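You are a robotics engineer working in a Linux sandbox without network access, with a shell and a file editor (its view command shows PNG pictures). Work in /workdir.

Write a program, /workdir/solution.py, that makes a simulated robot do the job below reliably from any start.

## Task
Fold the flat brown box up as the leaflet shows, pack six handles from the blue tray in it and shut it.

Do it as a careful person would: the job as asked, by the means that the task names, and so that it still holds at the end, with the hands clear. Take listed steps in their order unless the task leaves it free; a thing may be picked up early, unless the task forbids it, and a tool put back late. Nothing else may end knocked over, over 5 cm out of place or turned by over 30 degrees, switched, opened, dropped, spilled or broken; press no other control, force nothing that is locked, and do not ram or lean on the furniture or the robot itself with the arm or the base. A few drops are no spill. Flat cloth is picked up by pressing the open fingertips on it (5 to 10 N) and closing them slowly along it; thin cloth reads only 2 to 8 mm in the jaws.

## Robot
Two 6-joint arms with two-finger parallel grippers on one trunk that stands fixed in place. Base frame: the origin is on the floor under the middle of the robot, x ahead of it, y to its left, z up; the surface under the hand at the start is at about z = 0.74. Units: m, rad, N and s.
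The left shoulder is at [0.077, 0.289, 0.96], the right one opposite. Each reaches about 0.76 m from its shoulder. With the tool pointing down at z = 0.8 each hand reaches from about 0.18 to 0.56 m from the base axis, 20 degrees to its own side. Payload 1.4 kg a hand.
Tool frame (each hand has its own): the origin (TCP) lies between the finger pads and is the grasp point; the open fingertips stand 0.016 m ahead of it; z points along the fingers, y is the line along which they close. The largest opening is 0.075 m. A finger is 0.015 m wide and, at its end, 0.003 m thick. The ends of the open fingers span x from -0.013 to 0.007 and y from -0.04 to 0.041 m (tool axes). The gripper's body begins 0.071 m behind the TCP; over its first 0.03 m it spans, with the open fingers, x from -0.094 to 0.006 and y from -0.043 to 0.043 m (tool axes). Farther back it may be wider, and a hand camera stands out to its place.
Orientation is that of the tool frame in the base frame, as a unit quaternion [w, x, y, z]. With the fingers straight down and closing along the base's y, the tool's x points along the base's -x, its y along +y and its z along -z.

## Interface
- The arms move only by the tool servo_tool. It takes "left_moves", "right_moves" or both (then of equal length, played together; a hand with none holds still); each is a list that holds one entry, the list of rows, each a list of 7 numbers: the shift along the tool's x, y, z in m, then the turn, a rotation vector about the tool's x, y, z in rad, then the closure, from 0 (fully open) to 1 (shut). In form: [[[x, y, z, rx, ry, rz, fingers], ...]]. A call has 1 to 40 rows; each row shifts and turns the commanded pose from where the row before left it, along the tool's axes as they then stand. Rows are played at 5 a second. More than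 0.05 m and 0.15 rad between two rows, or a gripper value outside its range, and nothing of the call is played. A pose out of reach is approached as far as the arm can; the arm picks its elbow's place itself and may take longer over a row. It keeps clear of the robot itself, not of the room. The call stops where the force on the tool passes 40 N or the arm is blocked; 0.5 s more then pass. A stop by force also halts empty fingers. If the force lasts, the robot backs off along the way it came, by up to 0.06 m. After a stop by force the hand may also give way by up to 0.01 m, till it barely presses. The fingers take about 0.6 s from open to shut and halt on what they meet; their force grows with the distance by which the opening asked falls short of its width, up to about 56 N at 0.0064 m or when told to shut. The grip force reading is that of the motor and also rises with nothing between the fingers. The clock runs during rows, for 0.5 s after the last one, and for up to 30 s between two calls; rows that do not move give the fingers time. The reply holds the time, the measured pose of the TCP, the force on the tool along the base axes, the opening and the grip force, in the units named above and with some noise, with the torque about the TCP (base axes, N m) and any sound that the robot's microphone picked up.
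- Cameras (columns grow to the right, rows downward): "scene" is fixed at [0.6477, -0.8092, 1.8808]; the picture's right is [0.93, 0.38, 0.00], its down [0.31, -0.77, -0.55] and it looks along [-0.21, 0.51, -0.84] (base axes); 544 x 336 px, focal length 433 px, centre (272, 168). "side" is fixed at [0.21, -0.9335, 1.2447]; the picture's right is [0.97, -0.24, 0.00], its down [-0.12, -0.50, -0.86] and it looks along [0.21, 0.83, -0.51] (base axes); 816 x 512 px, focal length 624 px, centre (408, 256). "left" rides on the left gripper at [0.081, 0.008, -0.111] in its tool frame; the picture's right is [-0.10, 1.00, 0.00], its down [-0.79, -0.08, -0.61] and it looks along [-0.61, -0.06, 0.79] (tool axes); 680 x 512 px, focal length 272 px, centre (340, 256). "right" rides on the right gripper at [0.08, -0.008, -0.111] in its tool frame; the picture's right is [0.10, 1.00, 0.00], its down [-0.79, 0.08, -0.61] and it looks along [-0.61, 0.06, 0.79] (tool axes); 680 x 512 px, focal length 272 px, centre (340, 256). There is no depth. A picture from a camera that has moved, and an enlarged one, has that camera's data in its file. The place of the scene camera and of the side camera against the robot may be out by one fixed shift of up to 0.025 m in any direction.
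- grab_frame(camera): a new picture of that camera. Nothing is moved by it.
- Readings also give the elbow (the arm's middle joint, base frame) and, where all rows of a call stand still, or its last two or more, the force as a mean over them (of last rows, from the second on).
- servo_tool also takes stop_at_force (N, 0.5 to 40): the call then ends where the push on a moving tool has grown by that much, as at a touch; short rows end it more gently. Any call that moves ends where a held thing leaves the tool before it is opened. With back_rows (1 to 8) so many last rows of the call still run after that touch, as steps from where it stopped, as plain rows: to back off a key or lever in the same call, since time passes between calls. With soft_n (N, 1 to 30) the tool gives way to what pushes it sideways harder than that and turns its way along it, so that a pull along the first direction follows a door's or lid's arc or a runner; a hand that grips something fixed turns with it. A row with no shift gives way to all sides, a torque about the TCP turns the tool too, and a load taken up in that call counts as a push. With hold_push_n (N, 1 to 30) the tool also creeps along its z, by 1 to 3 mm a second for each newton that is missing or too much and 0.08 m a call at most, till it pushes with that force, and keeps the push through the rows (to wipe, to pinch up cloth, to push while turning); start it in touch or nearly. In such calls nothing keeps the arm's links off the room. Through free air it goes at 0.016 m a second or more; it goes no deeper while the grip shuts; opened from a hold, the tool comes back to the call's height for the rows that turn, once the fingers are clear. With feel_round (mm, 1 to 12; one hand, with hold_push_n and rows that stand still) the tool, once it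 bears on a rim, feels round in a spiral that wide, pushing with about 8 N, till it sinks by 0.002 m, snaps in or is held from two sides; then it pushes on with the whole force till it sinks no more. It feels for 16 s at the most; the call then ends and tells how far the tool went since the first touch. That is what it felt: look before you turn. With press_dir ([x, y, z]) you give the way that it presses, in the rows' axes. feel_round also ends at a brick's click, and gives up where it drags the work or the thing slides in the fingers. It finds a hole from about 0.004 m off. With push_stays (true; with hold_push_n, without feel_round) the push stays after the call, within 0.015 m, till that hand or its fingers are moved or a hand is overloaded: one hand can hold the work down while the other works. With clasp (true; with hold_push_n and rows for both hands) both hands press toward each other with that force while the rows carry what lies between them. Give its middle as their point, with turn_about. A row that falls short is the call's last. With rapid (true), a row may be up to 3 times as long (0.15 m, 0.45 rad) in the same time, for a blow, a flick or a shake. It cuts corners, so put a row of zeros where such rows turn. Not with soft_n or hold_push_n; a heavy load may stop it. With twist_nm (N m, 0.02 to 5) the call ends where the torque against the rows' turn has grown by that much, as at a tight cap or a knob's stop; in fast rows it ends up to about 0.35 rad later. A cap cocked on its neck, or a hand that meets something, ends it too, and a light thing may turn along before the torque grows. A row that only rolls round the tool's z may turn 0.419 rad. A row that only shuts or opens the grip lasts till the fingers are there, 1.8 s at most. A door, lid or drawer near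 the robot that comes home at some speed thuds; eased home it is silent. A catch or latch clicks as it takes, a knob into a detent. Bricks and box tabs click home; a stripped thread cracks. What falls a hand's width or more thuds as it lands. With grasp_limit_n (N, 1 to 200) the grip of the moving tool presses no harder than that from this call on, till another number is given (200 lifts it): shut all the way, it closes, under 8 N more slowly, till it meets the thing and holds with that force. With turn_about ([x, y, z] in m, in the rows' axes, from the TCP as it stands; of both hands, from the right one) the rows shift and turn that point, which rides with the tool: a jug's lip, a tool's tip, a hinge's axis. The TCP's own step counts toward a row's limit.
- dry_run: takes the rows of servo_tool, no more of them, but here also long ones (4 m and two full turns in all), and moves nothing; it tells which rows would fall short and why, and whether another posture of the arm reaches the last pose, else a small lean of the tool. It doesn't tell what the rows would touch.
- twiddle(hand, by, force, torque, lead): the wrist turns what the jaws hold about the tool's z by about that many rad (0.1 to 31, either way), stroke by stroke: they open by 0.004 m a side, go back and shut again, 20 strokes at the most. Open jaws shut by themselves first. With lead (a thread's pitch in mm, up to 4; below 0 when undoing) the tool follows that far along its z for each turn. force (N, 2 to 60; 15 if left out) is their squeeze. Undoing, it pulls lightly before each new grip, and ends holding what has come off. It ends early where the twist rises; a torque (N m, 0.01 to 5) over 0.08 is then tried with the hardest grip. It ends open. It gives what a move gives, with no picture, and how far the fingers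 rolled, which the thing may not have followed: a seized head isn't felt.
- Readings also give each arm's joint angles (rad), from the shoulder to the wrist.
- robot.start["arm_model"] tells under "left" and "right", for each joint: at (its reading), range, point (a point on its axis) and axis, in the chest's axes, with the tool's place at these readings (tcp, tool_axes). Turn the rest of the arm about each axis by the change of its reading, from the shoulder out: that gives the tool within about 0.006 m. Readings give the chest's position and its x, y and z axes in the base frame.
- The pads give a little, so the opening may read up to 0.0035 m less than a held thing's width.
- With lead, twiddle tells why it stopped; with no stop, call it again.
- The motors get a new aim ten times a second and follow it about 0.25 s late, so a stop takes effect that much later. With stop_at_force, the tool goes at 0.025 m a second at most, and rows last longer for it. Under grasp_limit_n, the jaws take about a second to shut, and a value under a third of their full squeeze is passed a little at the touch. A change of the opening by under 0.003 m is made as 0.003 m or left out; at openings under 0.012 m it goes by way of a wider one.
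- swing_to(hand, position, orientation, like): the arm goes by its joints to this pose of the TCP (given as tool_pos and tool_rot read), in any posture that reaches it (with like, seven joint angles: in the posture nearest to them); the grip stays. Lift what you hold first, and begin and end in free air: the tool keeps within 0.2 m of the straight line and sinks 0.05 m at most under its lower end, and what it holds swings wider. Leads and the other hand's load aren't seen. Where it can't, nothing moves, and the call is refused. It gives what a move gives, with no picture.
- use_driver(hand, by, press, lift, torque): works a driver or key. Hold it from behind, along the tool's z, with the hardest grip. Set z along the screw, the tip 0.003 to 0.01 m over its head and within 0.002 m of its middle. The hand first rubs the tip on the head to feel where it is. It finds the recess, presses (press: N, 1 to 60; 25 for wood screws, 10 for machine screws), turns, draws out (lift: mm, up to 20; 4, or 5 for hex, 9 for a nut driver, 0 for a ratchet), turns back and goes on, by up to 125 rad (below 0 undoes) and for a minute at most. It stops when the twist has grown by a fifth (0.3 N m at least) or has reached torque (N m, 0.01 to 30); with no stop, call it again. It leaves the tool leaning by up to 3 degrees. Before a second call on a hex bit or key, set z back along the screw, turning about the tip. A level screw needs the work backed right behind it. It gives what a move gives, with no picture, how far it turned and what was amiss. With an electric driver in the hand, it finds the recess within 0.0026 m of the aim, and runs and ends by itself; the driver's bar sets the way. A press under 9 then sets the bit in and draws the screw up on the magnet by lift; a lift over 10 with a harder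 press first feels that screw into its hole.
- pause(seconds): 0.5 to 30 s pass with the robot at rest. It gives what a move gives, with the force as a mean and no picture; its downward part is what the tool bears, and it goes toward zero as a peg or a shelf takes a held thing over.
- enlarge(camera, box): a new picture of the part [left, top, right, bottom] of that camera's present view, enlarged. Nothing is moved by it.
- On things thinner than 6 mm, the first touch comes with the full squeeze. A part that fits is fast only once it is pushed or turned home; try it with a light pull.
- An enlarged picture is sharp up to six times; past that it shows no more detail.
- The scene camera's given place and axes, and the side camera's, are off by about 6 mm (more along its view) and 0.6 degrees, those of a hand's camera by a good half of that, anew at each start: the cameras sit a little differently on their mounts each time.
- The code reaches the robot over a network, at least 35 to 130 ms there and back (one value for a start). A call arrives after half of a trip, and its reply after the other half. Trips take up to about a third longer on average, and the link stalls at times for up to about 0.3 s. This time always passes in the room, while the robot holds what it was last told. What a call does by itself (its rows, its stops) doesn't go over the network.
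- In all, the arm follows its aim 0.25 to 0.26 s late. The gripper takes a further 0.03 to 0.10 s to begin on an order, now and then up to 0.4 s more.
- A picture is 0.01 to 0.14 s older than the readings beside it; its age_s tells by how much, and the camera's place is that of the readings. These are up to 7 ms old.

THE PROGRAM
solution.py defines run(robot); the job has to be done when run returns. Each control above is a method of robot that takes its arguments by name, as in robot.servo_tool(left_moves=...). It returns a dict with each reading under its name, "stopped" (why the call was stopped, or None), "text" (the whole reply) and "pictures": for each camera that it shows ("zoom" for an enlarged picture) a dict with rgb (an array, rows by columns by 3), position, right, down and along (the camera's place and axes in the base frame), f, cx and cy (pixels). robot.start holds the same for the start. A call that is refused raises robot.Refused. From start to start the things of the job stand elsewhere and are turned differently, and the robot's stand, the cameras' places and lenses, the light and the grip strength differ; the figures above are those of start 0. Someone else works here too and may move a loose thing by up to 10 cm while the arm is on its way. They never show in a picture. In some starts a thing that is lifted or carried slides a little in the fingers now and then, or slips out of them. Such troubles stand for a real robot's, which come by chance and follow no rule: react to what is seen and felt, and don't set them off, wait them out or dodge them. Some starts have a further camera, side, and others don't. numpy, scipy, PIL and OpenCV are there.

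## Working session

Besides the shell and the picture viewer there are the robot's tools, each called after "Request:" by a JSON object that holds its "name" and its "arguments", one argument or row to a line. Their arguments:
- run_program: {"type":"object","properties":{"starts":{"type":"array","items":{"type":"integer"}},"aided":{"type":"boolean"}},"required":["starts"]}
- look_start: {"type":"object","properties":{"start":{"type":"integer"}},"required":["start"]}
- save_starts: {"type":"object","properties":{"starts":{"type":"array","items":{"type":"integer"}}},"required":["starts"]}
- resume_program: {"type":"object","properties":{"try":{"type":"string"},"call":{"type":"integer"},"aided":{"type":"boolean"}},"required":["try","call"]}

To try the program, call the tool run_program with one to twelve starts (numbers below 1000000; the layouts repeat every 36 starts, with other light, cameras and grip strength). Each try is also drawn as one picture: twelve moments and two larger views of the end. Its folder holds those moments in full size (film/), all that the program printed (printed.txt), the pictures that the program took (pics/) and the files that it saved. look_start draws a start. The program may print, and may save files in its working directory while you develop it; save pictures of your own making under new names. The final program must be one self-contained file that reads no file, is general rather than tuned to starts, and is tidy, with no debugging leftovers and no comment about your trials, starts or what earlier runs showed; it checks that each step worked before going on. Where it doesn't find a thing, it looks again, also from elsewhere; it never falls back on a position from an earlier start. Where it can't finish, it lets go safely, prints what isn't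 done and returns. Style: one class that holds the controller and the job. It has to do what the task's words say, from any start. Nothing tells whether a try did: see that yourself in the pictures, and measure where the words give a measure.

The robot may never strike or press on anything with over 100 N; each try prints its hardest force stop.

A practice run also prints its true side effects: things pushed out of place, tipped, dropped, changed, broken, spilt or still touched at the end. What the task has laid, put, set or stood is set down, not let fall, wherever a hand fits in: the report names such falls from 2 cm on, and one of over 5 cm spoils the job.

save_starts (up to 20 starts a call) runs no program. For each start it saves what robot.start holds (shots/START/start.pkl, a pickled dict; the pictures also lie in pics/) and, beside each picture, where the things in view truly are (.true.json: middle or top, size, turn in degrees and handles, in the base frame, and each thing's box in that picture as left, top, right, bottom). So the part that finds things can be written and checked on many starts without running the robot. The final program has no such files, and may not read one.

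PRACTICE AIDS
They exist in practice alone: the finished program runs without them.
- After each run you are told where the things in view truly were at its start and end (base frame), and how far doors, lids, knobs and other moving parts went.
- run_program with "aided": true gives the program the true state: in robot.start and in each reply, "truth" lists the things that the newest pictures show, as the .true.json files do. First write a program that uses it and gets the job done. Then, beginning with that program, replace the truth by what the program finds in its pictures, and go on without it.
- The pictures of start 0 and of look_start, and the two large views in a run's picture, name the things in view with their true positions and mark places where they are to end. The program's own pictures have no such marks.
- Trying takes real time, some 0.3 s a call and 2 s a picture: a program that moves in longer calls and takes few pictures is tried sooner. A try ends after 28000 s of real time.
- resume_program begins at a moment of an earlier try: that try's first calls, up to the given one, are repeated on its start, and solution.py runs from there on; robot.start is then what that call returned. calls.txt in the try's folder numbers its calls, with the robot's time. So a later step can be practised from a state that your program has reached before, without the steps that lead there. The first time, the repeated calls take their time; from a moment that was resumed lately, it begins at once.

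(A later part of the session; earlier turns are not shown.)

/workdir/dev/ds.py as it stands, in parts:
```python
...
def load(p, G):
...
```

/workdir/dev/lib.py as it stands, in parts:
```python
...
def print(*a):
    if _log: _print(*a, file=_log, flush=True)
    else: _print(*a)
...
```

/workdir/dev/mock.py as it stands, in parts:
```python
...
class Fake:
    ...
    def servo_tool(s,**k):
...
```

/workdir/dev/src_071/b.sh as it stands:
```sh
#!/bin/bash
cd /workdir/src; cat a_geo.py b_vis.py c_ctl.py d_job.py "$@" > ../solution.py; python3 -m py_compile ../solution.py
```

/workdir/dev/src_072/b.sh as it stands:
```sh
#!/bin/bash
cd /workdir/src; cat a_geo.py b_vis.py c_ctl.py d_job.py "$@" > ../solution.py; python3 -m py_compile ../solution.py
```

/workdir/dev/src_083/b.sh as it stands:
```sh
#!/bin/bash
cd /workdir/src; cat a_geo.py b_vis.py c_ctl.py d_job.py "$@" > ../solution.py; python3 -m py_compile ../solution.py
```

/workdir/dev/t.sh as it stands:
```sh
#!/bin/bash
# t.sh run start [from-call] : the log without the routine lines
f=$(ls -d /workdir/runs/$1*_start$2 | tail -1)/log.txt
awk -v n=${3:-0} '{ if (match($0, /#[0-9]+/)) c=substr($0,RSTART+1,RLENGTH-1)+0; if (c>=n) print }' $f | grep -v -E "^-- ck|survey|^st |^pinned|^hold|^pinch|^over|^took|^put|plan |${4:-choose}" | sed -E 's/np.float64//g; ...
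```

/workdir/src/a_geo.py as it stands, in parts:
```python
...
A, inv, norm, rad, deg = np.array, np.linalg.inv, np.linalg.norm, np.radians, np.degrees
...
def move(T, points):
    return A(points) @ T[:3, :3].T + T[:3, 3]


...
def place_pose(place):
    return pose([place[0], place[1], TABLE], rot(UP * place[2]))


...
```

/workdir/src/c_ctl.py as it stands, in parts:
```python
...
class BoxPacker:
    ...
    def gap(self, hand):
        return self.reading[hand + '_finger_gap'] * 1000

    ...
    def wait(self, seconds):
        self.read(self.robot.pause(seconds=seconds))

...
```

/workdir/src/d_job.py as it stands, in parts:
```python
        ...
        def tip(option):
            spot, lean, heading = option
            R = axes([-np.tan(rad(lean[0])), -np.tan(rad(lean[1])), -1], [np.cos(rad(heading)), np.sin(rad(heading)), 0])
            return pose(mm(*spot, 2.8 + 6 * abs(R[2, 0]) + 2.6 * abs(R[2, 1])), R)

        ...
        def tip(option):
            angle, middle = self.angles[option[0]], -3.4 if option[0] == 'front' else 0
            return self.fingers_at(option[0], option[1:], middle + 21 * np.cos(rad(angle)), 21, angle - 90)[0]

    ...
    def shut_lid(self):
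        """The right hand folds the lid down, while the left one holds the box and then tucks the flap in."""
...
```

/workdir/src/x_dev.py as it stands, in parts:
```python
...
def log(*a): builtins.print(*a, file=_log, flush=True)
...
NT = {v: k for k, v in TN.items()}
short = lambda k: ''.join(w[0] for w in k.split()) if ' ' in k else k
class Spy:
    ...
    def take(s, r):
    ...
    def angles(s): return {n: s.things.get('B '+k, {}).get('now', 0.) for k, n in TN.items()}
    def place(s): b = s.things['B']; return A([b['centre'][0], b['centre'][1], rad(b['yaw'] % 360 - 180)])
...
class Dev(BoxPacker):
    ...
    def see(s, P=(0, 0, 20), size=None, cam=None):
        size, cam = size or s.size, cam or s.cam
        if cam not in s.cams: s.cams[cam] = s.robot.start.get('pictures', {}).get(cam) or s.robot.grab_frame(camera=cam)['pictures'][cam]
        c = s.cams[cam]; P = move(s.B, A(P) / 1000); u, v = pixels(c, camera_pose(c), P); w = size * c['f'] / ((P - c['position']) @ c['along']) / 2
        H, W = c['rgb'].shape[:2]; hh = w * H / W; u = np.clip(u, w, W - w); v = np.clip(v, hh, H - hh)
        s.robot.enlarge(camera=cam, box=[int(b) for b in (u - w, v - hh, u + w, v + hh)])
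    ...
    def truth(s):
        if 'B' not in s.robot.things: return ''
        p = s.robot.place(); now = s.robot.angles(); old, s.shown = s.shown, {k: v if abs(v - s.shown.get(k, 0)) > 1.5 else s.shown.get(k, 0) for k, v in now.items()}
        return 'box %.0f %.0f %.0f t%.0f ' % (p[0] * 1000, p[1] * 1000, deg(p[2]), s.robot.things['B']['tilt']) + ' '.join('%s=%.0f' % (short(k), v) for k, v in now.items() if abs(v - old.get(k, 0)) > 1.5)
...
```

```bash
cd /workdir; for s in 2 3 14 4 6 1 10 19 0 8 9 12; do echo "== $s"; grep -E "lost|NOTE|tight|UNF|END|Trace|Error" runs/096_start$s/log.txt | grep -v "click, click" | cut -c1-200; done
```

```text
== 2
   NOTE 352 stopped in row 2 (left hand): the held thing left the tool; the commanded pose is now the measured one
   NOTE 353 stopped in row 2 (left hand): the held thing left the tool; the commanded pose is now the measured one
END box 421 -100 -21 t0 
== 3
   lost  the box has moved
   NOTE 455 right hand out of reach, approached as far as the arm can: row 20 (row 20: the arm would meet the robot's body; short by 0.006 m and 0.105 rad)
   lost  out of reach
   NOTE 464 right hand out of reach, approached as far as the arm can: row 14 (row 14: the arm would meet the robot's body; short by 0.034 m and 0.07 rad)
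   lost  out of reach
   NOTE 473 right hand out of reach, approached as far as the arm can: row 14 (row 14: the arm would meet the robot's body; short by 0.036 m and 0.07 rad)
   lost  out of reach
   NOTE 482 right hand out of reach, approached as far as the arm can: row 14 (row 14: the arm would meet the robot's body; short by 0.035 m and 0.07 rad)
   lost  out of reach
   NOTE 491 right hand out of reach, approached as far as the arm can: row 14 (row 14: the arm would meet the robot's body; short by 0.036 m and 0.07 rad)
   lost  out of reach
   NOTE 500 right hand out of reach, approached as far as the arm can: row 14 (row 14: the arm would meet the robot's body; short by 0.036 m and 0.07 rad)
   lost  out of reach
END box 381 -163 -28 t0 
UNFINISHED the near wing does not stay in
== 14
   NOTE 388 stopped in row 3 (left hand): the held thing left the tool; the commanded pose is now the measured one
END box 434 -128 -22 t0 
== 4
   NOTE 736 stopped in row 6 (right hand): the force on the tool passed its limit at 40 N (the readings are from after the stop); the commanded pose is now the measured one
   lost  stopped in row 6 (right hand): the force on the tool passed its limit at 40 N (the readings are from after the stop); the commanded pose is now the measured one
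END box 415 -105 -24 t0 
== 6
   lost  the box is not seen as expected
   lost  the box has moved
   NOTE 650 stopped in row 3 (left hand): the held thing left the tool; the commanded pose is now the measured one
END box 412 -116 -22 t0 
== 1
   NOTE 282 stopped in row 3 (left hand): the held thing left the tool; the commanded pose is now the measured one
END box 415 -124 -23 t0 
== 10
   NOTE 322 stopped in row 3 (left hand): the held thing left the tool; the commanded pose is now the measured one
END box 416 -149 -23 t0 
== 19
END box 414 -120 -22 t0 
== 0
END box 413 -123 -22 t0 
== 8
END box 426 -115 -23 t0 
== 9
END box 414 -113 -23 t0 
== 12
END box 414 -117 -23 t0 
```

```bash
cd /workdir; for s in 10 1 0; do echo "== $s"; n=$(grep -n "inside" runs/096_start$s/log.txt | tail -1 | cut -d: -f1); tail -n +$n runs/096_start$s/log.txt | cut -c1-170; done
```

```text
== 10
   inside  [-34. -40.   1.] [-31.  -4.  -2.] [-24.  36.  -1.] [35.  1. -2.] [37. 38. -2.] [ 35. -39.  -2.]
-- ck 622 real 2222
   choose right (0, -1, 0) room 0.37 free 30 apart 76 share 1.00
   choose left (0, 1, -12) room 0.24 free 31 apart 76 share 1.00
pinned  l #630 [-2 70 47] F 1 3 14  
st      r #639 [-0 -75 46] F -1 -9 8  
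st      r #646 [-1 -78 39|-1 -26 75] F -1 -1 1 gap 63.3 g 0 
st      l #647 [-4 70 55] F 0 0 -0  
st      r #649 90 64 1 [-6 -78 39|-6 -26 75] F -0 -2 1 gap 63.3 g 0 
-- ck 649 real 2332
st      l #652 [1 82 118] F 0 -0 0  
st      l #654 66 58 2 [0 73 104] F -0 -1 1  
st      l #656 66 71 2 [0 70 98] F -0 0 1  
st      l #658 66 84 3 [-1 64 93] F -1 2 2  
st      l #660 66 97 3 [-1 60 89] F -0 3 2  
st      l #662 66 106 4 [-4 59 83] F -1 3 2  
st      l #664 66 106 4 [-5 59 80] F -1 2 1  
st      l #666 69 105 4 [-3 60 77] F 0 3 0  
st      l #668 72 104 4 [-1 62 72] F -1 3 1  
st      l #670 76 103 5 [-1 65 64] F 0 3 1  
st      l #672 79 102 5 [-2 65 58] F -0 3 1  
st      l #674 80 101 5 [-2 65 57] F 0 3 1  
-- ck 674 real 2373
st      r #678 [1 -79 39|1 -22 59] F 1 0 4 gap 60.6 g 0 
st      r #679 [2 -77 39|1 -22 55] F 2 1 3 gap 57.8 g 0 
st      r #680 [1 -78 42|1 -22 55] F -0 -2 5 gap 57.6 g 0 
st      r #681 [1 -78 43|1 -22 55] F -0 -2 6 gap 57.6 g 0 
-- ck 681 real 2382
st      r #682 [-1 -81 51|-1 -25 64] F 1 1 0 gap 57.6 g 0 
   seen #689 l sh 0.85 good 140 moved -2 3 0 err -1 -1 -0.7 | back 88 lid 86 flap 86
off     r #689 [-44 -256 203|-75 -188 202] F -0 1 0 gap 74.7 g 0 box 416 -149 -23 t0 rim=83 inner=96 back=87 lid=86 flap=91 fbe=89 nbe=89
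-- ck 689 real 2451
END box 416 -149 -23 t0 
== 1
   inside  [-37. -40.   2.] [-35.  -2.  -2.] [-32.  36.  -5.] [40. -2. -3.] [37. 36. -2.] [ 37. -41.  -0.]
-- ck 554 real 2683
   choose right (0, -1, 0) room 0.46 free 30 apart 77 share 1.00
   choose left (0, 1, -12) room 0.28 free 48 apart 77 share 1.00
pinned  l #561 [-1 72 48] F 2 2 14  
st      r #570 [-1 -75 47] F -1 -8 7  
st      r #577 [-1 -80 39|-1 -28 74] F 1 -0 2 gap 63.2 g 0 
st      l #578 [-6 73 57] F 1 1 -0  
st      r #580 89 63 -4 [-3 -83 39|-3 -30 74] F -0 -1 3 gap 63.2 g 0 
-- ck 580 real 2886
st      l #583 [0 83 120] F 1 1 -1  
st      l #585 66 59 0 [0 76 108] F 1 1 0  
st      l #587 66 72 1 [-0 70 99] F 0 2 2  
st      l #589 66 85 2 [-2 64 91] F 1 3 1  
st      l #591 66 98 4 [-4 59 87] F -2 2 1  
st      l #593 66 106 6 [-4 59 82] F -2 3 1  
st      l #595 66 106 6 [-4 59 81] F -1 2 0  
st      l #597 69 105 6 [-3 61 78] F -1 2 0  
st      l #599 72 104 7 [-3 63 73] F -1 3 0  
st      l #601 76 103 7 [-2 66 63] F -1 2 0  
st      l #603 79 102 7 [-2 66 59] F -2 2 -0  
st      l #605 80 101 7 [-2 68 57] F -1 2 1  
-- ck 605 real 2931
st      r #609 [1 -79 40|1 -21 60] F -1 -1 3 gap 60.8 g 0 
st      r #610 [1 -77 40|1 -22 56] F -0 0 2 gap 57.6 g 0 
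st      r #611 [1 -77 42|1 -21 55] F -0 -1 4 gap 57.6 g 0 
st      r #612 [1 -77 40|1 -21 52] F -0 -0 3 gap 57.6 g 0 
-- ck 612 real 2944
st      r #613 [-2 -81 47|-2 -25 59] F 0 1 -2 gap 57.6 g 0 
   seen #620 l sh 0.88 good 136 moved 1 3 1 err -2 1 -1.0 | back 88 lid 89 flap 87
off     r #620 [-34 -278 204|-67 -211 201] F -1 1 1 gap 74.4 g 0 box 415 -124 -23 t0 back=88 lid=89 flap=90 fbe=89 nbe=89
-- ck 620 real 2972
END box 415 -124 -23 t0 
== 0
   inside  [-35. -39.   3.] [-34.  -2.   1.] [-33.  36.   2.] [35. -2.  4.] [39. 35. -2.] [ 37. -41.  -2.]
-- ck 576 real 2504
   choose right (0, -1, 0) room 0.43 free 30 apart 78 share 1.00
   choose left (0, 1, -12) room 0.35 free 31 apart 78 share 1.00
pinned  l #584 [-1 70 48] F -1 2 12  
st      r #593 [1 -76 47] F 0 -8 7  
st      r #600 [0 -80 39|0 -28 74] F 1 -1 3 gap 63.2 g 1 
st      l #601 [-5 72 58] F 1 -0 -1  
st      r #603 89 63 0 [-3 -79 39|-2 -27 74] F -1 -0 2 gap 63.2 g 1 
-- ck 603 real 2707
st      l #605 [0 82 118] F -0 0 -1  
st      l #607 66 57 0 [1 74 107] F 0 -1 -0  
st      l #609 66 70 0 [1 69 99] F -1 0 1  
st      l #611 66 83 1 [-1 64 93] F 0 1 1  
st      l #613 66 96 2 [-1 59 88] F -1 3 1  
st      l #615 66 106 1 [-3 57 86] F -1 4 1  
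st      l #617 66 106 1 [-2 58 83] F 0 4 1  
st      l #619 69 105 2 [-3 59 76] F -1 2 1  
st      l #621 72 104 4 [-2 60 70] F -0 3 0  
st      l #623 76 103 5 [-2 62 62] F -0 3 1  
st      l #625 79 102 5 [-3 64 59] F -1 3 0  
st      l #627 80 101 5 [-2 66 57] F -1 2 -0  
-- ck 627 real 2746
st      r #631 [2 -80 39|2 -23 60] F -0 -0 2 gap 60.5 g 0 
st      r #632 [1 -78 39|1 -23 56] F 0 -1 4 gap 57.5 g 1 
st      r #633 [1 -78 38|1 -22 51] F 0 -1 3 gap 57.5 g 0 
st      r #634 [1 -78 38|1 -22 51] F 0 -0 2 gap 57.5 g 0 
-- ck 634 real 2756
st      r #635 [-1 -83 46|-1 -27 59] F 1 0 -1 gap 57.5 g 0 
   seen #642 l sh 0.86 good 132 moved -0 4 0 err 1 4 -1.1 | back 88 lid 90 flap 87
off     r #642 [-42 -282 206|-72 -214 201] F 0 0 -0 gap 75.1 g 0 box 413 -123 -22 t0 rim=82 inner=97 back=86 lid=90 flap=89 fbe=89 nbe=89
-- ck 642 real 2794
END box 413 -123 -22 t0 
```

View /workdir/runs/096_start10/film.png

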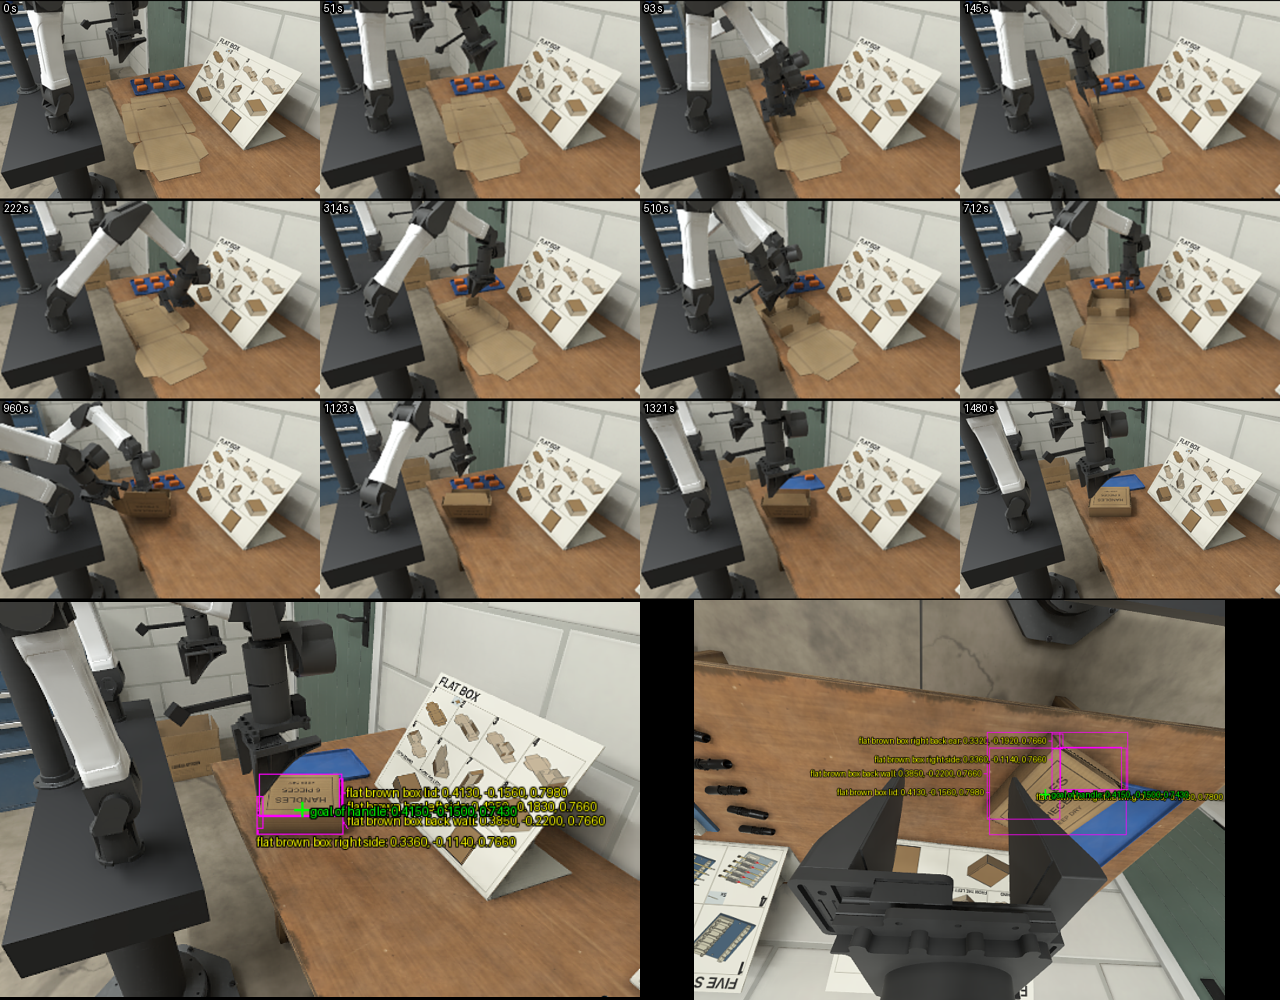

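```bash
cd /workdir; W=190 bash dev/t.sh 096 3 385 | head -40; echo; W=190 bash dev/t.sh 096 4 700 | head -50; echo; W=190 bash dev/t.sh 096 2 325 | head -36
```

```text
   seen #389 l sh 0.86 good 235 moved 1 3 0 err 1 -3 -0.4 | back 34 lid 17 fw 2
   arrange  [ 403. -156.  -10.] [ 380. -160.  -26.]
off     r #412 carried [ 379. -160.  -26.] box 379 -156 -26 t0 back=34 lid=18
off     r #434 far wing box 381 -163 -29 t0 fw=62
off     r #454 far wing box 381 -163 -28 t0 lid=15 fw=87
   NOTE 455 right hand  (row 20: the arm would meet the robot's body; short by 0.006 m and 0.105 rad)
   lost  out of reach
   seen #462 l sh 0.85 good 236 moved 3 -0 -0 err 2 -4 -0.6 | back 34 lid 15 nw -1
   NOTE 464 right hand  (row 14: the arm would meet the robot's body; short by 0.034 m and 0.07 rad)
   lost  out of reach
   seen #471 l sh 0.87 good 240 moved 0 1 -0 err 2 -3 -0.6 | back 34 lid 14 nw -1
   NOTE 473 right hand  (row 14: the arm would meet the robot's body; short by 0.036 m and 0.07 rad)
   lost  out of reach
   seen #480 l sh 0.85 good 234 moved 0 -1 -0 err 2 -4 -0.6 | back 34 lid 14 nw -1
   NOTE 482 right hand  (row 14: the arm would meet the robot's body; short by 0.035 m and 0.07 rad)
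   lost  out of reach
   seen #489 l sh 0.86 good 238 moved -0 -0 -0 err 2 -4 -0.7 | back 34 lid 14 nw -1
   NOTE 491 right hand  (row 14: the arm would meet the robot's body; short by 0.036 m and 0.07 rad)
   lost  out of reach
   seen #498 l sh 0.87 good 239 moved -0 0 0 err 1 -4 -0.7 | back 34 lid 14 nw -1
   NOTE 500 right hand  (row 14: the arm would meet the robot's body; short by 0.036 m and 0.07 rad)
   lost  out of reach
   seen #507 l sh 0.87 good 240 moved 1 0 0 err 2 -4 -0.6 | back 34 lid 15 nw -0
END box 381 -163 -28 t0 
UNFINISHED the near wing does not stay in

off     r #704 flap box 417 -114 -22 t0 back=7 lid=34 flap=52
   arrange  [ 417. -113.  -23.] [ 410. -110.  -26.]
off     r #727 carried [ 412. -111.  -26.] box 411 -111 -25 t0 fs=91
   NOTE 736 stopped in row 6 (right hand): the force on the tool passed its limit at 40 N (the readings are from after the stop)
   lost  stopped in row 6 (right hand): the force on the tool passed its limit at 40 N (the readings are from after the stop)
   seen #747 l sh 0.87 good 233 moved 2 1 -0 err 1 -0 0.0 | back 15 lid 41 flap 51
   seen #811 l sh 0.90 good 130 moved 2 5 1 err 0 -1 -0.2 | back 88 lid 92 flap 87
off     r #811 box 415 -105 -24 t0 back=87 lid=93 flap=87
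END box 415 -105 -24 t0 

   NOTE 352 stopped in row 2 (left hand): the held thing left the tool
   NOTE 353 stopped in row 2 (left hand): the held thing left the tool
   NOTE 363 heard: click, click
   seen #367 l sh 0.57 good 121 moved 4 -2 -0 err 1 2 0.7 | front 89 rim 94 inner 95
off     l #367 box 398 -154 -26 t0 front=90 rim=80 inner=99 fs=89 ns=89 ffe=90 nfe=90
   arrange  [ 399. -152.  -25.] [ 410. -110.  -26.]
off     r #390 carried [ 409. -111.  -26.] box 410 -115 -26 t0 
   seen #433 l sh 0.85 good 224 moved 7 4 1 err -0 2 0.8 | back 41 lid 18 flap 0
off     l #433 box 415 -109 -26 t0 back=42 lid=19
off     r #456 far wing box 415 -109 -26 t0 back=40 fw=75
off     r #477 far wing box 415 -109 -26 t0 lid=17 fw=88
off     r #498 near wing box 414 -109 -27 t0 back=36 nw=87
off     r #518 flap box 412 -111 -27 t0 back=34 flap=56
   inside 
   inside  [ 31. -40.   0.]
   inside  [ 31. -40.  -1.] [34. 36.  2.]
   inside  [ 27. -40.   0.] [33. -2.  2.] [31. 35. -1.]
   inside  [-37. -41.   0.] [ 27. -40.  -1.] [31. -2.  1.] [32. 35.  2.]
   inside  [-38. -40.   2.] [-38.  35.   2.] [ 31. -40.   0.] [34. -3.  1.] [32. 35.  0.]
   inside  [-37. -40.   2.] [-38.  -3.   1.] [-39.  35.   1.] [ 32. -40.  -1.] [34. -2.  2.] [32. 35.  2.]
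   seen #711 l sh 0.86 good 226 moved 5 8 1 err -0 2 -0.1 | back 51 lid 50 flap 10
off     r #711 box 417 -102 -24 t0 rim=83 inner=96 back=52 lid=50 flap=8 fbe=89 nbe=88
   seen #738 l sh 0.88 good 249 moved -1 -1 0 err -1 2 0.2 | back 11 lid 31 flap 7
off     l #738 box 417 -103 -24 t0 back=12 lid=31
off     r #762 flap box 416 -104 -24 t0 back=7 lid=36 flap=52
   seen #828 l sh 0.87 good 128 moved 4 5 2 err -2 2 -0.0 | back 88 lid 91 flap 87
off     r #828 box 421 -100 -21 t0 back=88 lid=91 flap=88
END box 421 -100 -21 t0 
```

```bash
cd /workdir; echo "== 4"; awk '/inside/{n=NR} {a[NR]=$0} END{for(i=n;i<=NR;i++) print a[i]}' runs/096_start4/log.txt | cut -c1-170 | head -48; echo "== 2";  awk '/inside/{n=NR} {a[NR]=$0} END{for(i=n;i<=NR;i++) print a[i]}' runs/096_start2/log.txt | cut -c1-170 | head -36; grep -B14 -A14 "NOTE 352" runs/096_start2/log.txt | cut -c1-170;  grep -B6 -A1 "NOTE 455" runs/096_start3/log.txt | cut -c1-170
```

```text
== 4
   inside  [-40. -41.  -0.] [-36.  -2.   0.] [-37.  34.   2.] [ 36. -41.   2.] [33. -4.  2.] [33. 35.  1.]
-- ck 588 real 2762
   choose right (0, -1, 0) room 0.51 free 30 apart 79 share 1.00
   choose left (0, 1, -22) room 0.58 free 63 apart 79 share 1.00
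pinned  l #596 [-2 71 50] F 1 4 14  
st      r #605 [-0 -75 46] F -0 -7 6  
st      r #612 [-2 -79 39|-1 -27 75] F -0 -1 2 gap 63.6 g 0 
st      l #613 [-11 69 51] F 3 -0 -1  
   seen #615 l sh 0.89 good 112 moved 5 16 0 err 2 1 -0.0 | lid 51
st      r #615 91 51 -17 [-0 -96 39|1 -43 74] F -0 -3 2 gap 63.6 g 0 
-- ck 615 real 2912
st      l #618 [1 84 149] F 1 -0 0  
st      l #620 66 58 1 [-0 79 135] F 1 1 1  
st      l #622 66 71 1 [-1 74 120] F -0 2 2  
st      l #624 66 84 5 [-4 66 101] F 1 2 2  
st      l #626 66 97 6 [-5 61 88] F -1 3 1  
st      l #628 66 106 7 [-6 59 84] F 0 3 1  
st      l #630 66 106 7 [-6 59 83] F 0 2 0  
st      l #632 69 105 8 [-4 62 80] F -2 2 0  
st      l #634 72 104 10 [-4 64 72] F -0 1 1  
st      l #636 76 103 12 [-4 66 64] F -0 1 0  
st      l #638 79 102 16 [-3 70 61] F -0 2 -0  
st      l #640 80 101 16 [-3 74 59] F -1 1 -0  
-- ck 640 real 2960
st      r #644 [5 -69 46|5 -15 67] F -0 1 6 gap 58.3 g 1 
st      r #645 [4 -68 46|5 -13 64] F -1 -1 8 gap 58.3 g 1 
st      r #646 [4 -67 43|5 -11 59] F 0 1 6 gap 58.3 g 1 
st      r #647 [4 -68 43|5 -11 58] F 0 1 6 gap 58.3 g 1 
-- ck 647 real 2972
st      r #648 [4 -69 53|5 -13 68] F 0 1 0 gap 58.1 g 0 
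   seen #655 l sh 0.84 good 219 moved 8 14 1 err 2 -1 -0.7 | back 53 lid 42 flap 14
off     r #655 [-34 -289 201|-63 -220 202] F 1 1 0 gap 75.0 g 0 box 417 -111 -23 t0 rim=89 inner=90 back=52 lid=45 flap=10 fbe=89 nbe=89
-- ck 655 real 3018
   choose right (0, -1, 12) room 0.21 free 58 apart 170 share 1.00
   choose left (0, 1, -12) room 0.28 free 57 apart 170 share 1.00
pinned  l #661 [-1 71 49] F 1 2 14  
   seen #681 l sh 0.87 good 244 moved -0 -1 0 err 2 -1 -0.4 | back 10 lid 28 flap 10
off     l #681 [-95 154 205|-31 193 205] F -1 -0 -1 gap 74.6 g 0 box 417 -111 -23 t0 back=9 lid=30
-- ck 681 real 3112
   choose right (((0, -284), -1, 90), 0, 100) room 0.34 free 12 apart 198 share 1.00
   choose left (0, 1, -12) room 0.29 free 57 apart 198 share 1.00
pinned  l #689 [-1 72 49] F 0 3 14  
pinch   r #696 flap [-0 -245 113|-0 -243 114] F -1 -1 -0 gap 2.2 g 53 
over    r #698 flap [4 -246 78|4 -244 77] F -0 -1 2 gap 2.2 g 53 
off     r #704 flap [-2 -239 164|-2 -214 161] F -0 -0 0 gap 25.1 g 0 box 417 -114 -22 t0 back=7 lid=34 flap=52
-- ck 704 real 3218
   survey  0.23
   arrange  [ 417. -113.  -23.] [ 410. -110.  -26.]
== 2
   inside  [-37. -40.   2.] [-38.  -3.   1.] [-39.  35.   1.] [ 32. -40.  -1.] [34. -2.  2.] [32. 35.  2.]
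-- ck 646 real 2420
   choose right (0, -1, 0) room 0.53 free 18 apart 71 share 1.00
   choose left (0, 1, -12) room 0.29 free 31 apart 71 share 1.00
pinned  l #653 [-1 72 49] F -0 3 13  
st      r #662 [-1 -75 45] F -1 -8 8  
st      r #669 [-1 -76 40|-1 -25 74] F -0 -2 -1 gap 61.9 g 0 
st      l #670 [-6 71 60] F 5 2 -1  
st      r #672 89 63 1 [-2 -77 40|-1 -26 74] F 0 -2 1 gap 61.9 g 0 
-- ck 672 real 2543
st      l #674 [-1 81 117] F 1 0 0  
st      l #676 66 60 1 [-0 72 105] F 1 0 1  
st      l #678 66 73 2 [-1 69 97] F 1 2 1  
st      l #680 66 86 2 [-1 63 93] F -0 2 2  
st      l #682 66 99 6 [-3 59 86] F -0 3 2  
st      l #684 66 106 8 [-6 59 80] F -1 3 1  
st      l #686 66 106 8 [-4 60 80] F 2 2 0  
st      l #688 69 105 8 [-4 62 78] F 0 3 0  
st      l #690 72 104 9 [-3 64 72] F 1 1 1  
st      l #692 76 103 13 [-4 67 60] F -2 2 1  
st      l #694 79 102 14 [-4 70 58] F 1 1 -1  
st      l #696 80 101 14 [-3 72 57] F -1 1 -1  
-- ck 696 real 2578
st      r #700 [4 -70 44|3 -15 66] F 0 -0 7 gap 59.1 g 2 
st      r #701 [4 -70 45|3 -13 63] F 0 -0 7 gap 59.1 g 2 
st      r #702 [4 -69 42|3 -12 58] F -2 -1 7 gap 59.1 g 2 
st      r #703 [3 -75 37|2 -17 50] F -2 -1 5 gap 59.1 g 1 
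-- ck 703 real 2588
st      r #704 [3 -73 44|3 -16 58] F 2 1 -1 gap 58.9 g 0 
   seen #711 l sh 0.86 good 226 moved 5 8 1 err -0 2 -0.1 | back 51 lid 50 flap 10
off     r #711 [-26 -295 200|-57 -227 203] F 0 0 -0 gap 74.7 g 0 box 417 -102 -24 t0 rim=83 inner=96 back=52 lid=50 flap=8 fbe=89 nbe=88
-- ck 711 real 2679
   choose right (0, -1, 12) room 0.27 free 53 apart 157 share 1.00
   choose left (0, 1, -12) room 0.41 free 37 apart 157 share 1.00
pinned  l #718 [1 70 49] F -1 3 13  
   seen #738 l sh 0.88 good 249 moved -1 -1 0 err -1 2 0.2 | back 11 lid 31 flap 7
off     l #295 [-12 168 105] F 0 -1 -1  box 384 -201 4 t0 front=41
-- ck 295 real 900
   survey  0.325
   arrange  [ 383. -195.    4.] [ 400. -140.  -26.]
   choose right ('far side', 0, -1, 0) room 0.59 free 16
hold    r #310 [87 1 20|85 1 20] F -0 -0 1 gap 2.1 g 52 
   seen #319 r sh 0.66 good 107 moved -1 -4 1 err 2 1 1.2 fs 91(82) |
off     r #319 carried [ 399. -144.  -25.] [101 1 70|70 2 70] F -0 0 -1 gap 30.1 g 0 box 397 -145 -26 t0 
   choose left (10, 1, -20) room 0.64 free 54 apart 28 share 1.00
   choose right ('far side', -22, -1, 20) room 0.96 free 3 apart 28 share 1.00
   seen #321 r sh 0.64 good 95 moved -1 0 -0 err 1 1 1.0 fs 91(82) |
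hold    r #324 [87 -22 22|84 -22 22] F 1 0 0 gap 2.1 g 52 
st      l #343 [-13 46 50|-13 81 34] F -4 6 11 gap 38.9 g 0 
-- ck 348 real 1006
   NOTE 352 stopped in row 2 (left hand): the held thing left the tool; the commanded pose is now the measured one
st      l #352 [-14 52 9|-14 77 9] F 0 1 0 gap 25.5 g 6 
   NOTE 353 stopped in row 2 (left hand): the held thing left the tool; the commanded pose is now the measured one
st      l #355 0 [-16 70 5|-16 78 5] F -2 1 14 gap 8.5 g 52 
st      l #356 18 0 [-16 70 5|-16 79 5] F -1 1 12 gap 9.0 g 18 
st      l #357 12 0 [-16 70 5|-15 79 5] F 1 0 11 gap 9.2 g 11 
st      l #358 8 0 [-16 70 5|-15 79 5] F 1 0 12 gap 9.2 g 11 
st      l #361 0 [-20 70 5|-20 78 5] F 3 -1 13 gap 8.5 g 52 
st      l #362 18 0 [-20 70 5|-20 79 5] F 1 -1 13 gap 9.0 g 18 
   NOTE 363 heard: click, click
st      l #363 12 2 [-20 70 5|-20 79 5] F 1 -1 13 gap 9.2 g 11 
   seen #367 l sh 0.57 good 121 moved 4 -2 -0 err 1 2 0.7 | front 89 rim 94 inner 95
off     l #367 [-24 57 73|-24 93 74] F 7 -2 -0 gap 36.1 g 0 box 398 -154 -26 t0 front=90 rim=80 inner=99 fs=89 ns=89 ffe=90 nfe=90
-- ck 367 real 1064
   survey  0.325
pinch   r #446 far wing [91 -147 101|89 -147 101] F -1 1 -0 gap 2.0 g 47 
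over    r #448 far wing [62 -154 97|61 -155 95] F 1 2 0 gap 2.0 g 46 
off     r #454 far wing [94 -145 144|69 -145 144] F 0 1 -1 gap 25.2 g 0 box 381 -163 -28 t0 lid=15 fw=87
-- ck 454 real 1517
   choose right (((-107, -231), 1, 0), 20, 120) room 0.33 free -29 apart 117 share 1.00
   choose left ((0, 15), (-15, 20), 90) room 0.41 free 15 apart 117 share 1.00
   NOTE 455 right hand out of reach, approached as far as the arm can: row 20 (row 20: the arm would meet the robot's body; short by 0.006 m and 0.105 rad)
   lost  out of reach
```

```bash
cd /workdir; cat > src/e14.py <<'E'
@guard
def run(robot):
    d = Dev(robot); d.quiet = ('planted', 'shut', 'follow', 'eased', 'st', 'save')
    spy = d.robot; raw = spy.r
    def servo(**kw):
        r = spy.take(raw.servo_tool(**kw)); spy.n += 1
        hand = 'left' if 'left_moves' in kw else 'right'; old = d.reading; d.reading = r
        if d.tip(hand)[2, 3] < 0.16 and getattr(d, 'watch', 0):
            d.see(size=0.3); spy.n -= 1
            T = spy.angles(); p = spy.place(); Bt = place_pose(p); hs = sorted(round(move(inv(Bt), A(h['centre']))[1] * 1000) for h in spy.handles)
            M = inv(Bt) @ d.B @ d.tip(hand); e = M[:3, 1] * d.gap(hand) / 2; q = M[:3, 3] * 1000; f = lambda v: '%.0f %.0f' % tuple(v[1:])
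            log(spy.n, hand[0], '[%s|%s]' % (f(q - e), f(q + e)) if d.gap(hand) > 1 else '[%s]' % f(q), 'dv %.0f yaw %.0f t %.0f' % ((inv(d.B) @ Bt)[1, 3] * 1000, deg(p[2]), spy.things['B']['tilt']),
                *['%s%s%.0f' % (short(k), '=' if 'B ' + NT[k] in spy.fresh else '~', T[k]) for k in ('back', 'lid', 'flap', 'far wing', 'near wing')], hs[::2] if hs != getattr(d, 'hs', 0) else ''); d.hs = hs
        d.reading = old
        return r
    spy.servo_tool = servo
    d.watch = 1
    try:
        d.shut_lid()
    finally:
        d.watch = 0; d.wait(1); d.see(); log('END', d.truth())
E
bash src/b.sh x_dev.py e14.py; echo "/workdir/runs/096_start10/ck_622.pkl /workdir/runs/096_start2/ck_646.pkl" > dev/resume.txt; grep -n "^62[0-3] \|^64[5-7] " runs/096_start10/calls.txt runs/096_start2/calls.txt
```

```text
runs/096_start10/calls.txt:620:620 1351.0 s servo_tool
runs/096_start10/calls.txt:621:621 1353.8 s servo_tool
runs/096_start10/calls.txt:622:622 1353.9 s grab_frame
runs/096_start10/calls.txt:623:623 1366.7 s servo_tool
runs/096_start10/calls.txt:645:645 1402.8 s servo_tool
runs/096_start10/calls.txt:646:646 1403.8 s servo_tool
runs/096_start10/calls.txt:647:647 1405.4 s servo_tool
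runs/096_start2/calls.txt:620:620 1372.1 s servo_tool
runs/096_start2/calls.txt:621:621 1373.1 s servo_tool
runs/096_start2/calls.txt:622:622 1374.5 s servo_tool
runs/096_start2/calls.txt:623:623 1378.6 s servo_tool
runs/096_start2/calls.txt:645:645 1433.9 s servo_tool
runs/096_start2/calls.txt:646:646 1434.0 s grab_frame
runs/096_start2/calls.txt:647:647 1456.8 s servo_tool
```

Request:
{"name": "resume_program", "arguments": {
  "try": "096_start10",
  "call": 622,
  "aided": true
}}

```text
start 10: the program ran to its end; ended at 1472 s after 123 calls; force stops 0; side effects: none; picture: runs/097_start10/film.png
truly, at the start (base frame, m): flat brown box middle [0.405, -0.232, 0.741], turned 171.0 degrees; handle middle [0.522, 0.062, 0.757], turned 88.0 degrees; flat brown box inside top [0.405, -0.234, 0.743], turned 171.0 degrees; handle middle [0.606, 0.052, 0.757], turned 77.0 degrees; handle middle [0.429, 0.0, 0.757], turned 91.0 degrees; handle middle [0.437, 0.072, 0.757], turned 81.0 degrees; handle middle [0.598, -0.019, 0.757], turned 87.0 degrees; handle middle [0.513, -0.01, 0.757], turned 80.0 degrees; flat brown box right front ear middle [0.311, -0.115, 0.741], turned to -0.0 degrees (shut 90.0, open 0.0); flat brown box right side middle [0.296, -0.216, 0.741], turned to 0.0 degrees (shut 90.0, open 0.0); flat brown box inner wall middle [0.428, -0.079, 0.741], turned to 0.0 degrees (shut 90.0, open 0.0); blue tray middle [0.517, 0.026, 0.746], turned 83.0 degrees; flat brown box front wall middle [0.42, -0.133, 0.741], turned to -0.0 degrees (shut 90.0, open 0.0); flat brown box wall top middle [0.424, -0.106, 0.741], turned to -0.0 degrees (shut 90.0, open 0.0); flat brown box right back ear middle [0.281, -0.315, 0.741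], turned to 0.0 degrees (shut 90.0, open 0.0); flat brown box back wall middle [0.39, -0.332, 0.741], turned to -0.0 degrees (shut 90.0, open 0.0)
truly, at the end (base frame, m): flat brown box middle [0.418, -0.148, 0.741], turned 159.0 degrees; handle middle [0.443, -0.196, 0.756], turned 69.0 degrees; flat brown box inside top [0.417, -0.15, 0.743], turned 159.0 degrees; handle middle [0.473, -0.129, 0.756], turned 67.0 degrees; handle middle [0.459, -0.159, 0.756], turned 66.0 degrees; handle middle [0.377, -0.173, 0.756], turned 69.0 degrees; handle middle [0.415, -0.104, 0.756], turned 69.0 degrees; handle middle [0.394, -0.14, 0.756], turned 68.0 degrees; flat brown box wall top middle [0.445, -0.08, 0.79], turned to 82.4 degrees (shut 90.0, open 0.0); flat brown box right front ear middle [0.391, -0.059, 0.766], turned to 89.6 degrees (shut 90.0, open 0.0); flat brown box lid flap middle [0.441, -0.088, 0.776], turned to 88.7 degrees (shut 90.0, open 0.0); flat brown box front wall middle [0.446, -0.077, 0.766], turned to 89.4 degrees (shut 90.0, open 0.0); flat brown box inner wall middle [0.443, -0.083, 0.767], turned to 96.7 degrees (shut 90.0, open 0.0); blue tray middle [0.517, 0.026, 0.746], turned 83.0 degrees; flat brown box right back ear middle [0.335, -0.195, 0.766], turned to 89.4 degrees (shut 90.0, open 0.0); flat brown box left front ear middle [0.498, -0.101, 0.765], turned to 89.6 degrees (shut 90.0, open 0.0)
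truly, parts that move: flat brown box right front ear turns from 90 (shut) to 0 (open) degrees: -0 at the start, -10.7 to 156.6 on the way, 89.6 at the end; flat brown box right side turns from 90 (shut) to 0 (open) degrees: 0 at the start, 0 to 139.7 on the way, 88.9 at the end; flat brown box inner wall turns from 90 (shut) to 0 (open) degrees: 0 at the start, -0.1 to 101.9 on the way, 96.7 at the end; flat brown box front wall turns from 90 (shut) to 0 (open) degrees: -0 at the start, -2.2 to 91.4 on the way, 89.4 at the end; flat brown box wall top turns from 90 (shut) to 0 (open) degrees: -0 at the start, -0.2 to 97.4 on the way, 82.4 at the end; flat brown box right back ear turns from 90 (shut) to 0 (open) degrees: 0 at the start, -10.7 to 156.7 on the way, 89.4 at the end; flat brown box back wall turns from 90 (shut) to 0 (open) degrees: -0 at the start, -1 to 90.6 on the way, 87.2 at the end; flat brown box left front ear turns from 90 (shut) to 0 (open) degrees: -0 at the start, -11.2 to 156.6 on the way, 89.6 at the end
```

```bash
cd /workdir; cut -c1-150 runs/097_start10/log.txt
```

```text
   choose right (0, -1, 0) room 0.37 free 30 apart 76 share 1.00
   choose left (0, 1, -12) room 0.24 free 31 apart 76 share 1.00
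625 l [81 97] dv 2 yaw -25 t 0 back~36 lid~17 flap=56 fw~88 nw=88 [-41, -5, 35]
627 l [70 72] dv 2 yaw -25 t 0 back~36 lid~17 flap=56 fw~88 nw~88 
628 l [71 69] dv 2 yaw -25 t 0 back~36 lid~17 flap=56 fw~88 nw~88 
629 l [69 49] dv 2 yaw -25 t 0 back~36 lid~17 flap=56 fw~88 nw~88 
630 l [68 47] dv 2 yaw -25 t 0 back~36 lid~17 flap=56 fw~88 nw~88 
pinned  l #630 [-3 71 47] F -1 2 12  
631 r [-231 117] dv 2 yaw -25 t 0 back~36 lid=17 flap=56 fw~88 nw~88 [-42, -5, 35]
632 r [-137 36] dv 2 yaw -25 t 0 back=36 lid=17 flap~56 fw=87 nw~88 
633 r [-118 43] dv 2 yaw -25 t 0 back=45 lid=17 flap~56 fw~87 nw~88 
634 r [-113 44] dv 2 yaw -25 t 0 back=50 lid=17 flap~56 fw~87 nw~88 
635 r [-107 42] dv 2 yaw -25 t 0 back=55 lid=17 flap~56 fw~87 nw~88 
636 r [-98 43] dv 2 yaw -25 t 0 back=66 lid=17 flap~56 fw~87 nw~88 
637 r [-85 46] dv 2 yaw -25 t 0 back=83 lid=17 flap~56 fw~87 nw~88 
638 r [-78 46] dv 2 yaw -25 t 0 back=91 lid=18 flap~56 fw~87 nw~88 [-41, -5, 35]
639 r [-78 46] dv 2 yaw -25 t 0 back=91 lid=18 flap~56 fw~87 nw~88 
640 r [-82 39|-51 104] dv 6 yaw -23 t 0 back=90 lid=26 flap~56 fw~87 nw~88 [-37, -1, 38]
641 r [-84 38|-46 96] dv 6 yaw -23 t 0 back=91 lid=33 flap~56 fw~87 nw~88 [-38, -1, 38]
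642 r [-84 40|-39 89] dv 6 yaw -23 t 0 back=91 lid=43 flap~56 fw~87 nw~88 
643 r [-83 40|-35 82] dv 6 yaw -23 t 0 back=91 lid=51 flap~56 fw~87 nw~88 
644 r [-83 39|-31 75] dv 6 yaw -23 t 0 back=91 lid=60 flap=56 fw~87 nw~88 
645 r [-84 39|-31 75] dv 6 yaw -23 t 0 back=91 lid=60 flap=56 fw~87 nw~88 [-39, -1, 38]
646 r [-83 39|-31 75] dv 6 yaw -23 t 0 back=91 lid=60 flap=56 fw~87 nw~88 
647 l [68 53] dv 6 yaw -23 t 0 back=91 lid=60 flap=56 fw~87 nw~88 
648 l [115 114] dv 6 yaw -23 t 0 back=91 lid=60 flap=56 fw=88 nw=88 
-- ck 649 real 104
650 l [82 117] dv 5 yaw -23 t 0 back=91 lid=60 flap=56 fw~88 nw=88 
651 l [82 120] dv 5 yaw -23 t 0 back=91 lid=60 flap=56 fw~88 nw=88 
652 l [73 107] dv 5 yaw -23 t 0 back=91 lid=60 flap=56 fw~88 nw~88 
653 r [-83 40|-31 75] dv 5 yaw -22 t 0 back=91 lid=60 flap=56 fw~88 nw~88 [-37, -1, 38]
654 l [68 99] dv 5 yaw -22 t 0 back=90 lid=60 flap=71 fw~88 nw~88 
655 r [-82 40|-30 75] dv 5 yaw -22 t 0 back=91 lid=60 flap=70 fw~88 nw~88 [-37, -1, 39]
656 l [62 91] dv 4 yaw -22 t 0 back=88 lid=64 flap=82 fw~88 nw~88 [-38, -1, 39]
657 r [-79 40|-27 76] dv 4 yaw -22 t 0 back=88 lid=65 flap=81 fw~88 nw~88 [-38, -2, 39]
658 l [56 88] dv 4 yaw -22 t 0 back=88 lid=65 flap=95 fw~88 nw~88 
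659 r [-78 40|-26 77] dv 4 yaw -22 t 0 back=88 lid=65 flap=96 fw~88 nw~88 [-38, -1, 39]
660 l [55 85] dv 4 yaw -22 t 0 back=88 lid=64 flap=100 fw~88 nw~88 
661 r [-78 41|-27 74] dv 5 yaw -22 t 0 back=89 lid=65 flap=104 fw~88 nw~88 [-39, -2, 39]
662 l [55 80] dv 5 yaw -22 t 0 back=89 lid=65 flap=104 fw~88 nw~88 [-39, -1, 39]
663 r [-78 42|-27 74] dv 5 yaw -22 t 0 back=89 lid=65 flap=104 fw~88 nw~88 
664 l [55 78] dv 5 yaw -22 t 0 back=89 lid=65 flap=104 fw~88 nw~88 
665 r [-77 42|-25 72] dv 5 yaw -22 t 0 back=91 lid=66 flap=107 fw~88 nw~88 [-38, -1, 39]
666 l [57 72] dv 5 yaw -22 t 0 back=91 lid=66 flap=105 fw~88 nw~88 
667 r [-78 42|-24 70] dv 5 yaw -22 t 0 back=91 lid=69 flap=104 fw~88 nw~88 
668 l [59 63] dv 5 yaw -22 t 0 back=91 lid=69 flap=103 fw~88 nw~88 
669 r [-78 41|-22 66] dv 5 yaw -22 t 0 back=91 lid=72 flap=104 fw~88 nw~88 
670 l [61 57] dv 5 yaw -22 t 0 back=91 lid=72 flap=100 fw~88 nw~88 
671 r [-77 41|-21 63] dv 5 yaw -21 t 0 back=91 lid=76 flap=100 fw~88 nw~88 [-38, -1, 38]
672 l [61 55] dv 5 yaw -21 t 0 back=91 lid=76 flap=100 fw~88 nw~88 [-38, -1, 37]
673 r [-78 41|-21 62] dv 5 yaw -21 t 0 back=91 lid=77 flap=100 fw~88 nw~88 
-- ck 673 real 172
674 r [-81 39|-25 61] dv 5 yaw -21 t 0 back=87 lid=81 flap=93 fw~88 nw~88 
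675 l [63 55] dv 5 yaw -21 t 0 back=87 lid=81 flap=93 fw~88 nw~88 
676 r [-84 39|-27 60] dv 5 yaw -21 t 0 back=86 lid=82 flap=92 fw~88 nw~88 
677 l [102 98] dv 5 yaw -21 t 0 back=86 lid=82 flap=92 fw~88 nw~88 
678 r [-82 39|-27 55] dv 5 yaw -21 t 0 back=87 lid=86 flap=91 fw~88 nw~88 [-38, -1, 37]
679 r [-82 38|-26 51] dv 5 yaw -21 t 0 back=87 lid=90 flap=89 fw~88 nw~88 
680 r [-82 39|-26 51] dv 5 yaw -21 t 0 back=87 lid=90 flap=89 fw~88 nw~88 
-- ck 680 real 189
681 r [-85 46|-29 59] dv 5 yaw -21 t 0 back=87 lid=90 flap=89 fw~88 nw~88 
   seen #688 l sh 0.89 good 133 moved -0 4 1 err -1 -2 -0.8 | back 88 lid 91 flap 87
off     r #688 [-53 -256 204|-81 -187 202] F -1 1 -0 gap 74.7 g 0 box 418 -148 -21 t0 front=89 rim=82 inner=97 back=87 lid=90 flap=89 fs=90 ns=89 ffe=
END box 418 -148 -21 t0 
```

```bash
cd /workdir; cat > dev/hv.py <<'E'
import sys,glob,pickle,numpy as np
for r in sys.argv[1:]:
    print(r)
    for p in sorted(glob.glob('/workdir/runs/%s/see_*.pkl'%r))[-5:]:
        d=pickle.load(open(p,'rb')); b=d['things']['B']; y=np.radians(b['yaw']%360-180); c,s=np.cos(y),np.sin(y)
        print('  ',p[-8:-4],'tilt',b['tilt'],sorted(round((-(h['centre'][0]-b['centre'][0])*s+(h['centre'][1]-b['centre'][1])*c)*1000) for h in d['handles']))
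E
python3 dev/hv.py 096_start10 096_start1 096_start0 096_start19 096_start8 | cut -c1-100; sed -n '/^6[3-8][0-9] /p' runs/096_start10/calls.txt | awk '{printf "%s:%s ", $1,$2}'
```

```text
096_start10
   0614 tilt 0 [-41, -40, -6, 0, 35, 38]
   0622 tilt 0 [-41, -40, -5, 0, 35, 38]
   0625 tilt 0 [-41, -40, -5, 0, 35, 38]
   0649 tilt 0 [-1, 1, 26, 27, 54, 54]
   0689 tilt 0 [-1, 0, 26, 27, 54, 54]
096_start1
   0547 tilt 0 [-42, -41, -3, -2, 35, 36]
   0554 tilt 0 [-42, -41, -3, -3, 36, 36]
   0557 tilt 0 [-42, -41, -3, -3, 36, 36]
   0580 tilt 0 [0, 1, 27, 27, 54, 54]
   0620 tilt 0 [-1, -1, 26, 26, 51, 52]
096_start0
   0567 tilt 0 [-40, -39, -4, -2, 36, 37]
   0576 tilt 0 [-40, -39, -2, -1, 36, 37]
   0579 tilt 0 [-40, -39, -2, -1, 36, 37]
   0603 tilt 0 [-37, -17, 5, 9, 40, 44]
   0642 tilt 0 [-36, -16, 5, 10, 40, 44]
096_start19
   0575 tilt 0 [-43, -40, -3, -3, 35, 36]
   0584 tilt 0 [-43, -40, -4, -3, 35, 36]
   0587 tilt 0 [-43, -40, -4, -3, 35, 36]
   0610 tilt 0 [-37, -34, 4, 4, 38, 39]
   0649 tilt 0 [-37, -35, 4, 5, 38, 39]
096_start8
   0595 tilt 0 [-42, -41, -5, -5, 34, 35]
   0603 tilt 0 [-42, -41, -5, -4, 34, 35]
   0606 tilt 0 [-42, -41, -5, -4, 34, 35]
   0630 tilt 0 [-39, -36, -2, 0, 35, 36]
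   0669 tilt 0 [-39, -37, -3, -1, 35, 35]
630:1381.4 631:1387.9 632:1389.4 633:1390.4 634:1391.4 635:1392.3 636:1393.3 637:1394.3 638:1395.3 639:1396.2 640:1397.6 641:1398.8 642:1399.9 643:1400.9 644:1401.9 645:1402.8 646:1403.8 647:1405.4 648:1407.0 649:1407.0 650:1411.1 651:1412.0 652:1413.0 653:1414.0 654:1415.0 655:1415.9 656:1416.9 657:1417.9 658:1418.8 659:1419.8 660:1420.8 661:1421.8 662:1422.7 663:1423.7 664:1424.7 665:1425.6 666:1426.6 667:1427.6 668:1428.5 669:1429.5 670:1430.5 671:1431.4 672:1432.4 673:1433.4 674:1434.3 675:1435.3 676:1436.3 677:1437.2 678:1438.4 679:1439.4 680:1440.3 681:1441.3 682:1442.3 683:1444.0 684:1448.2 685:1450.8 686:1450.9 687:1454.5 688:1459.8 689:1459.8 
```

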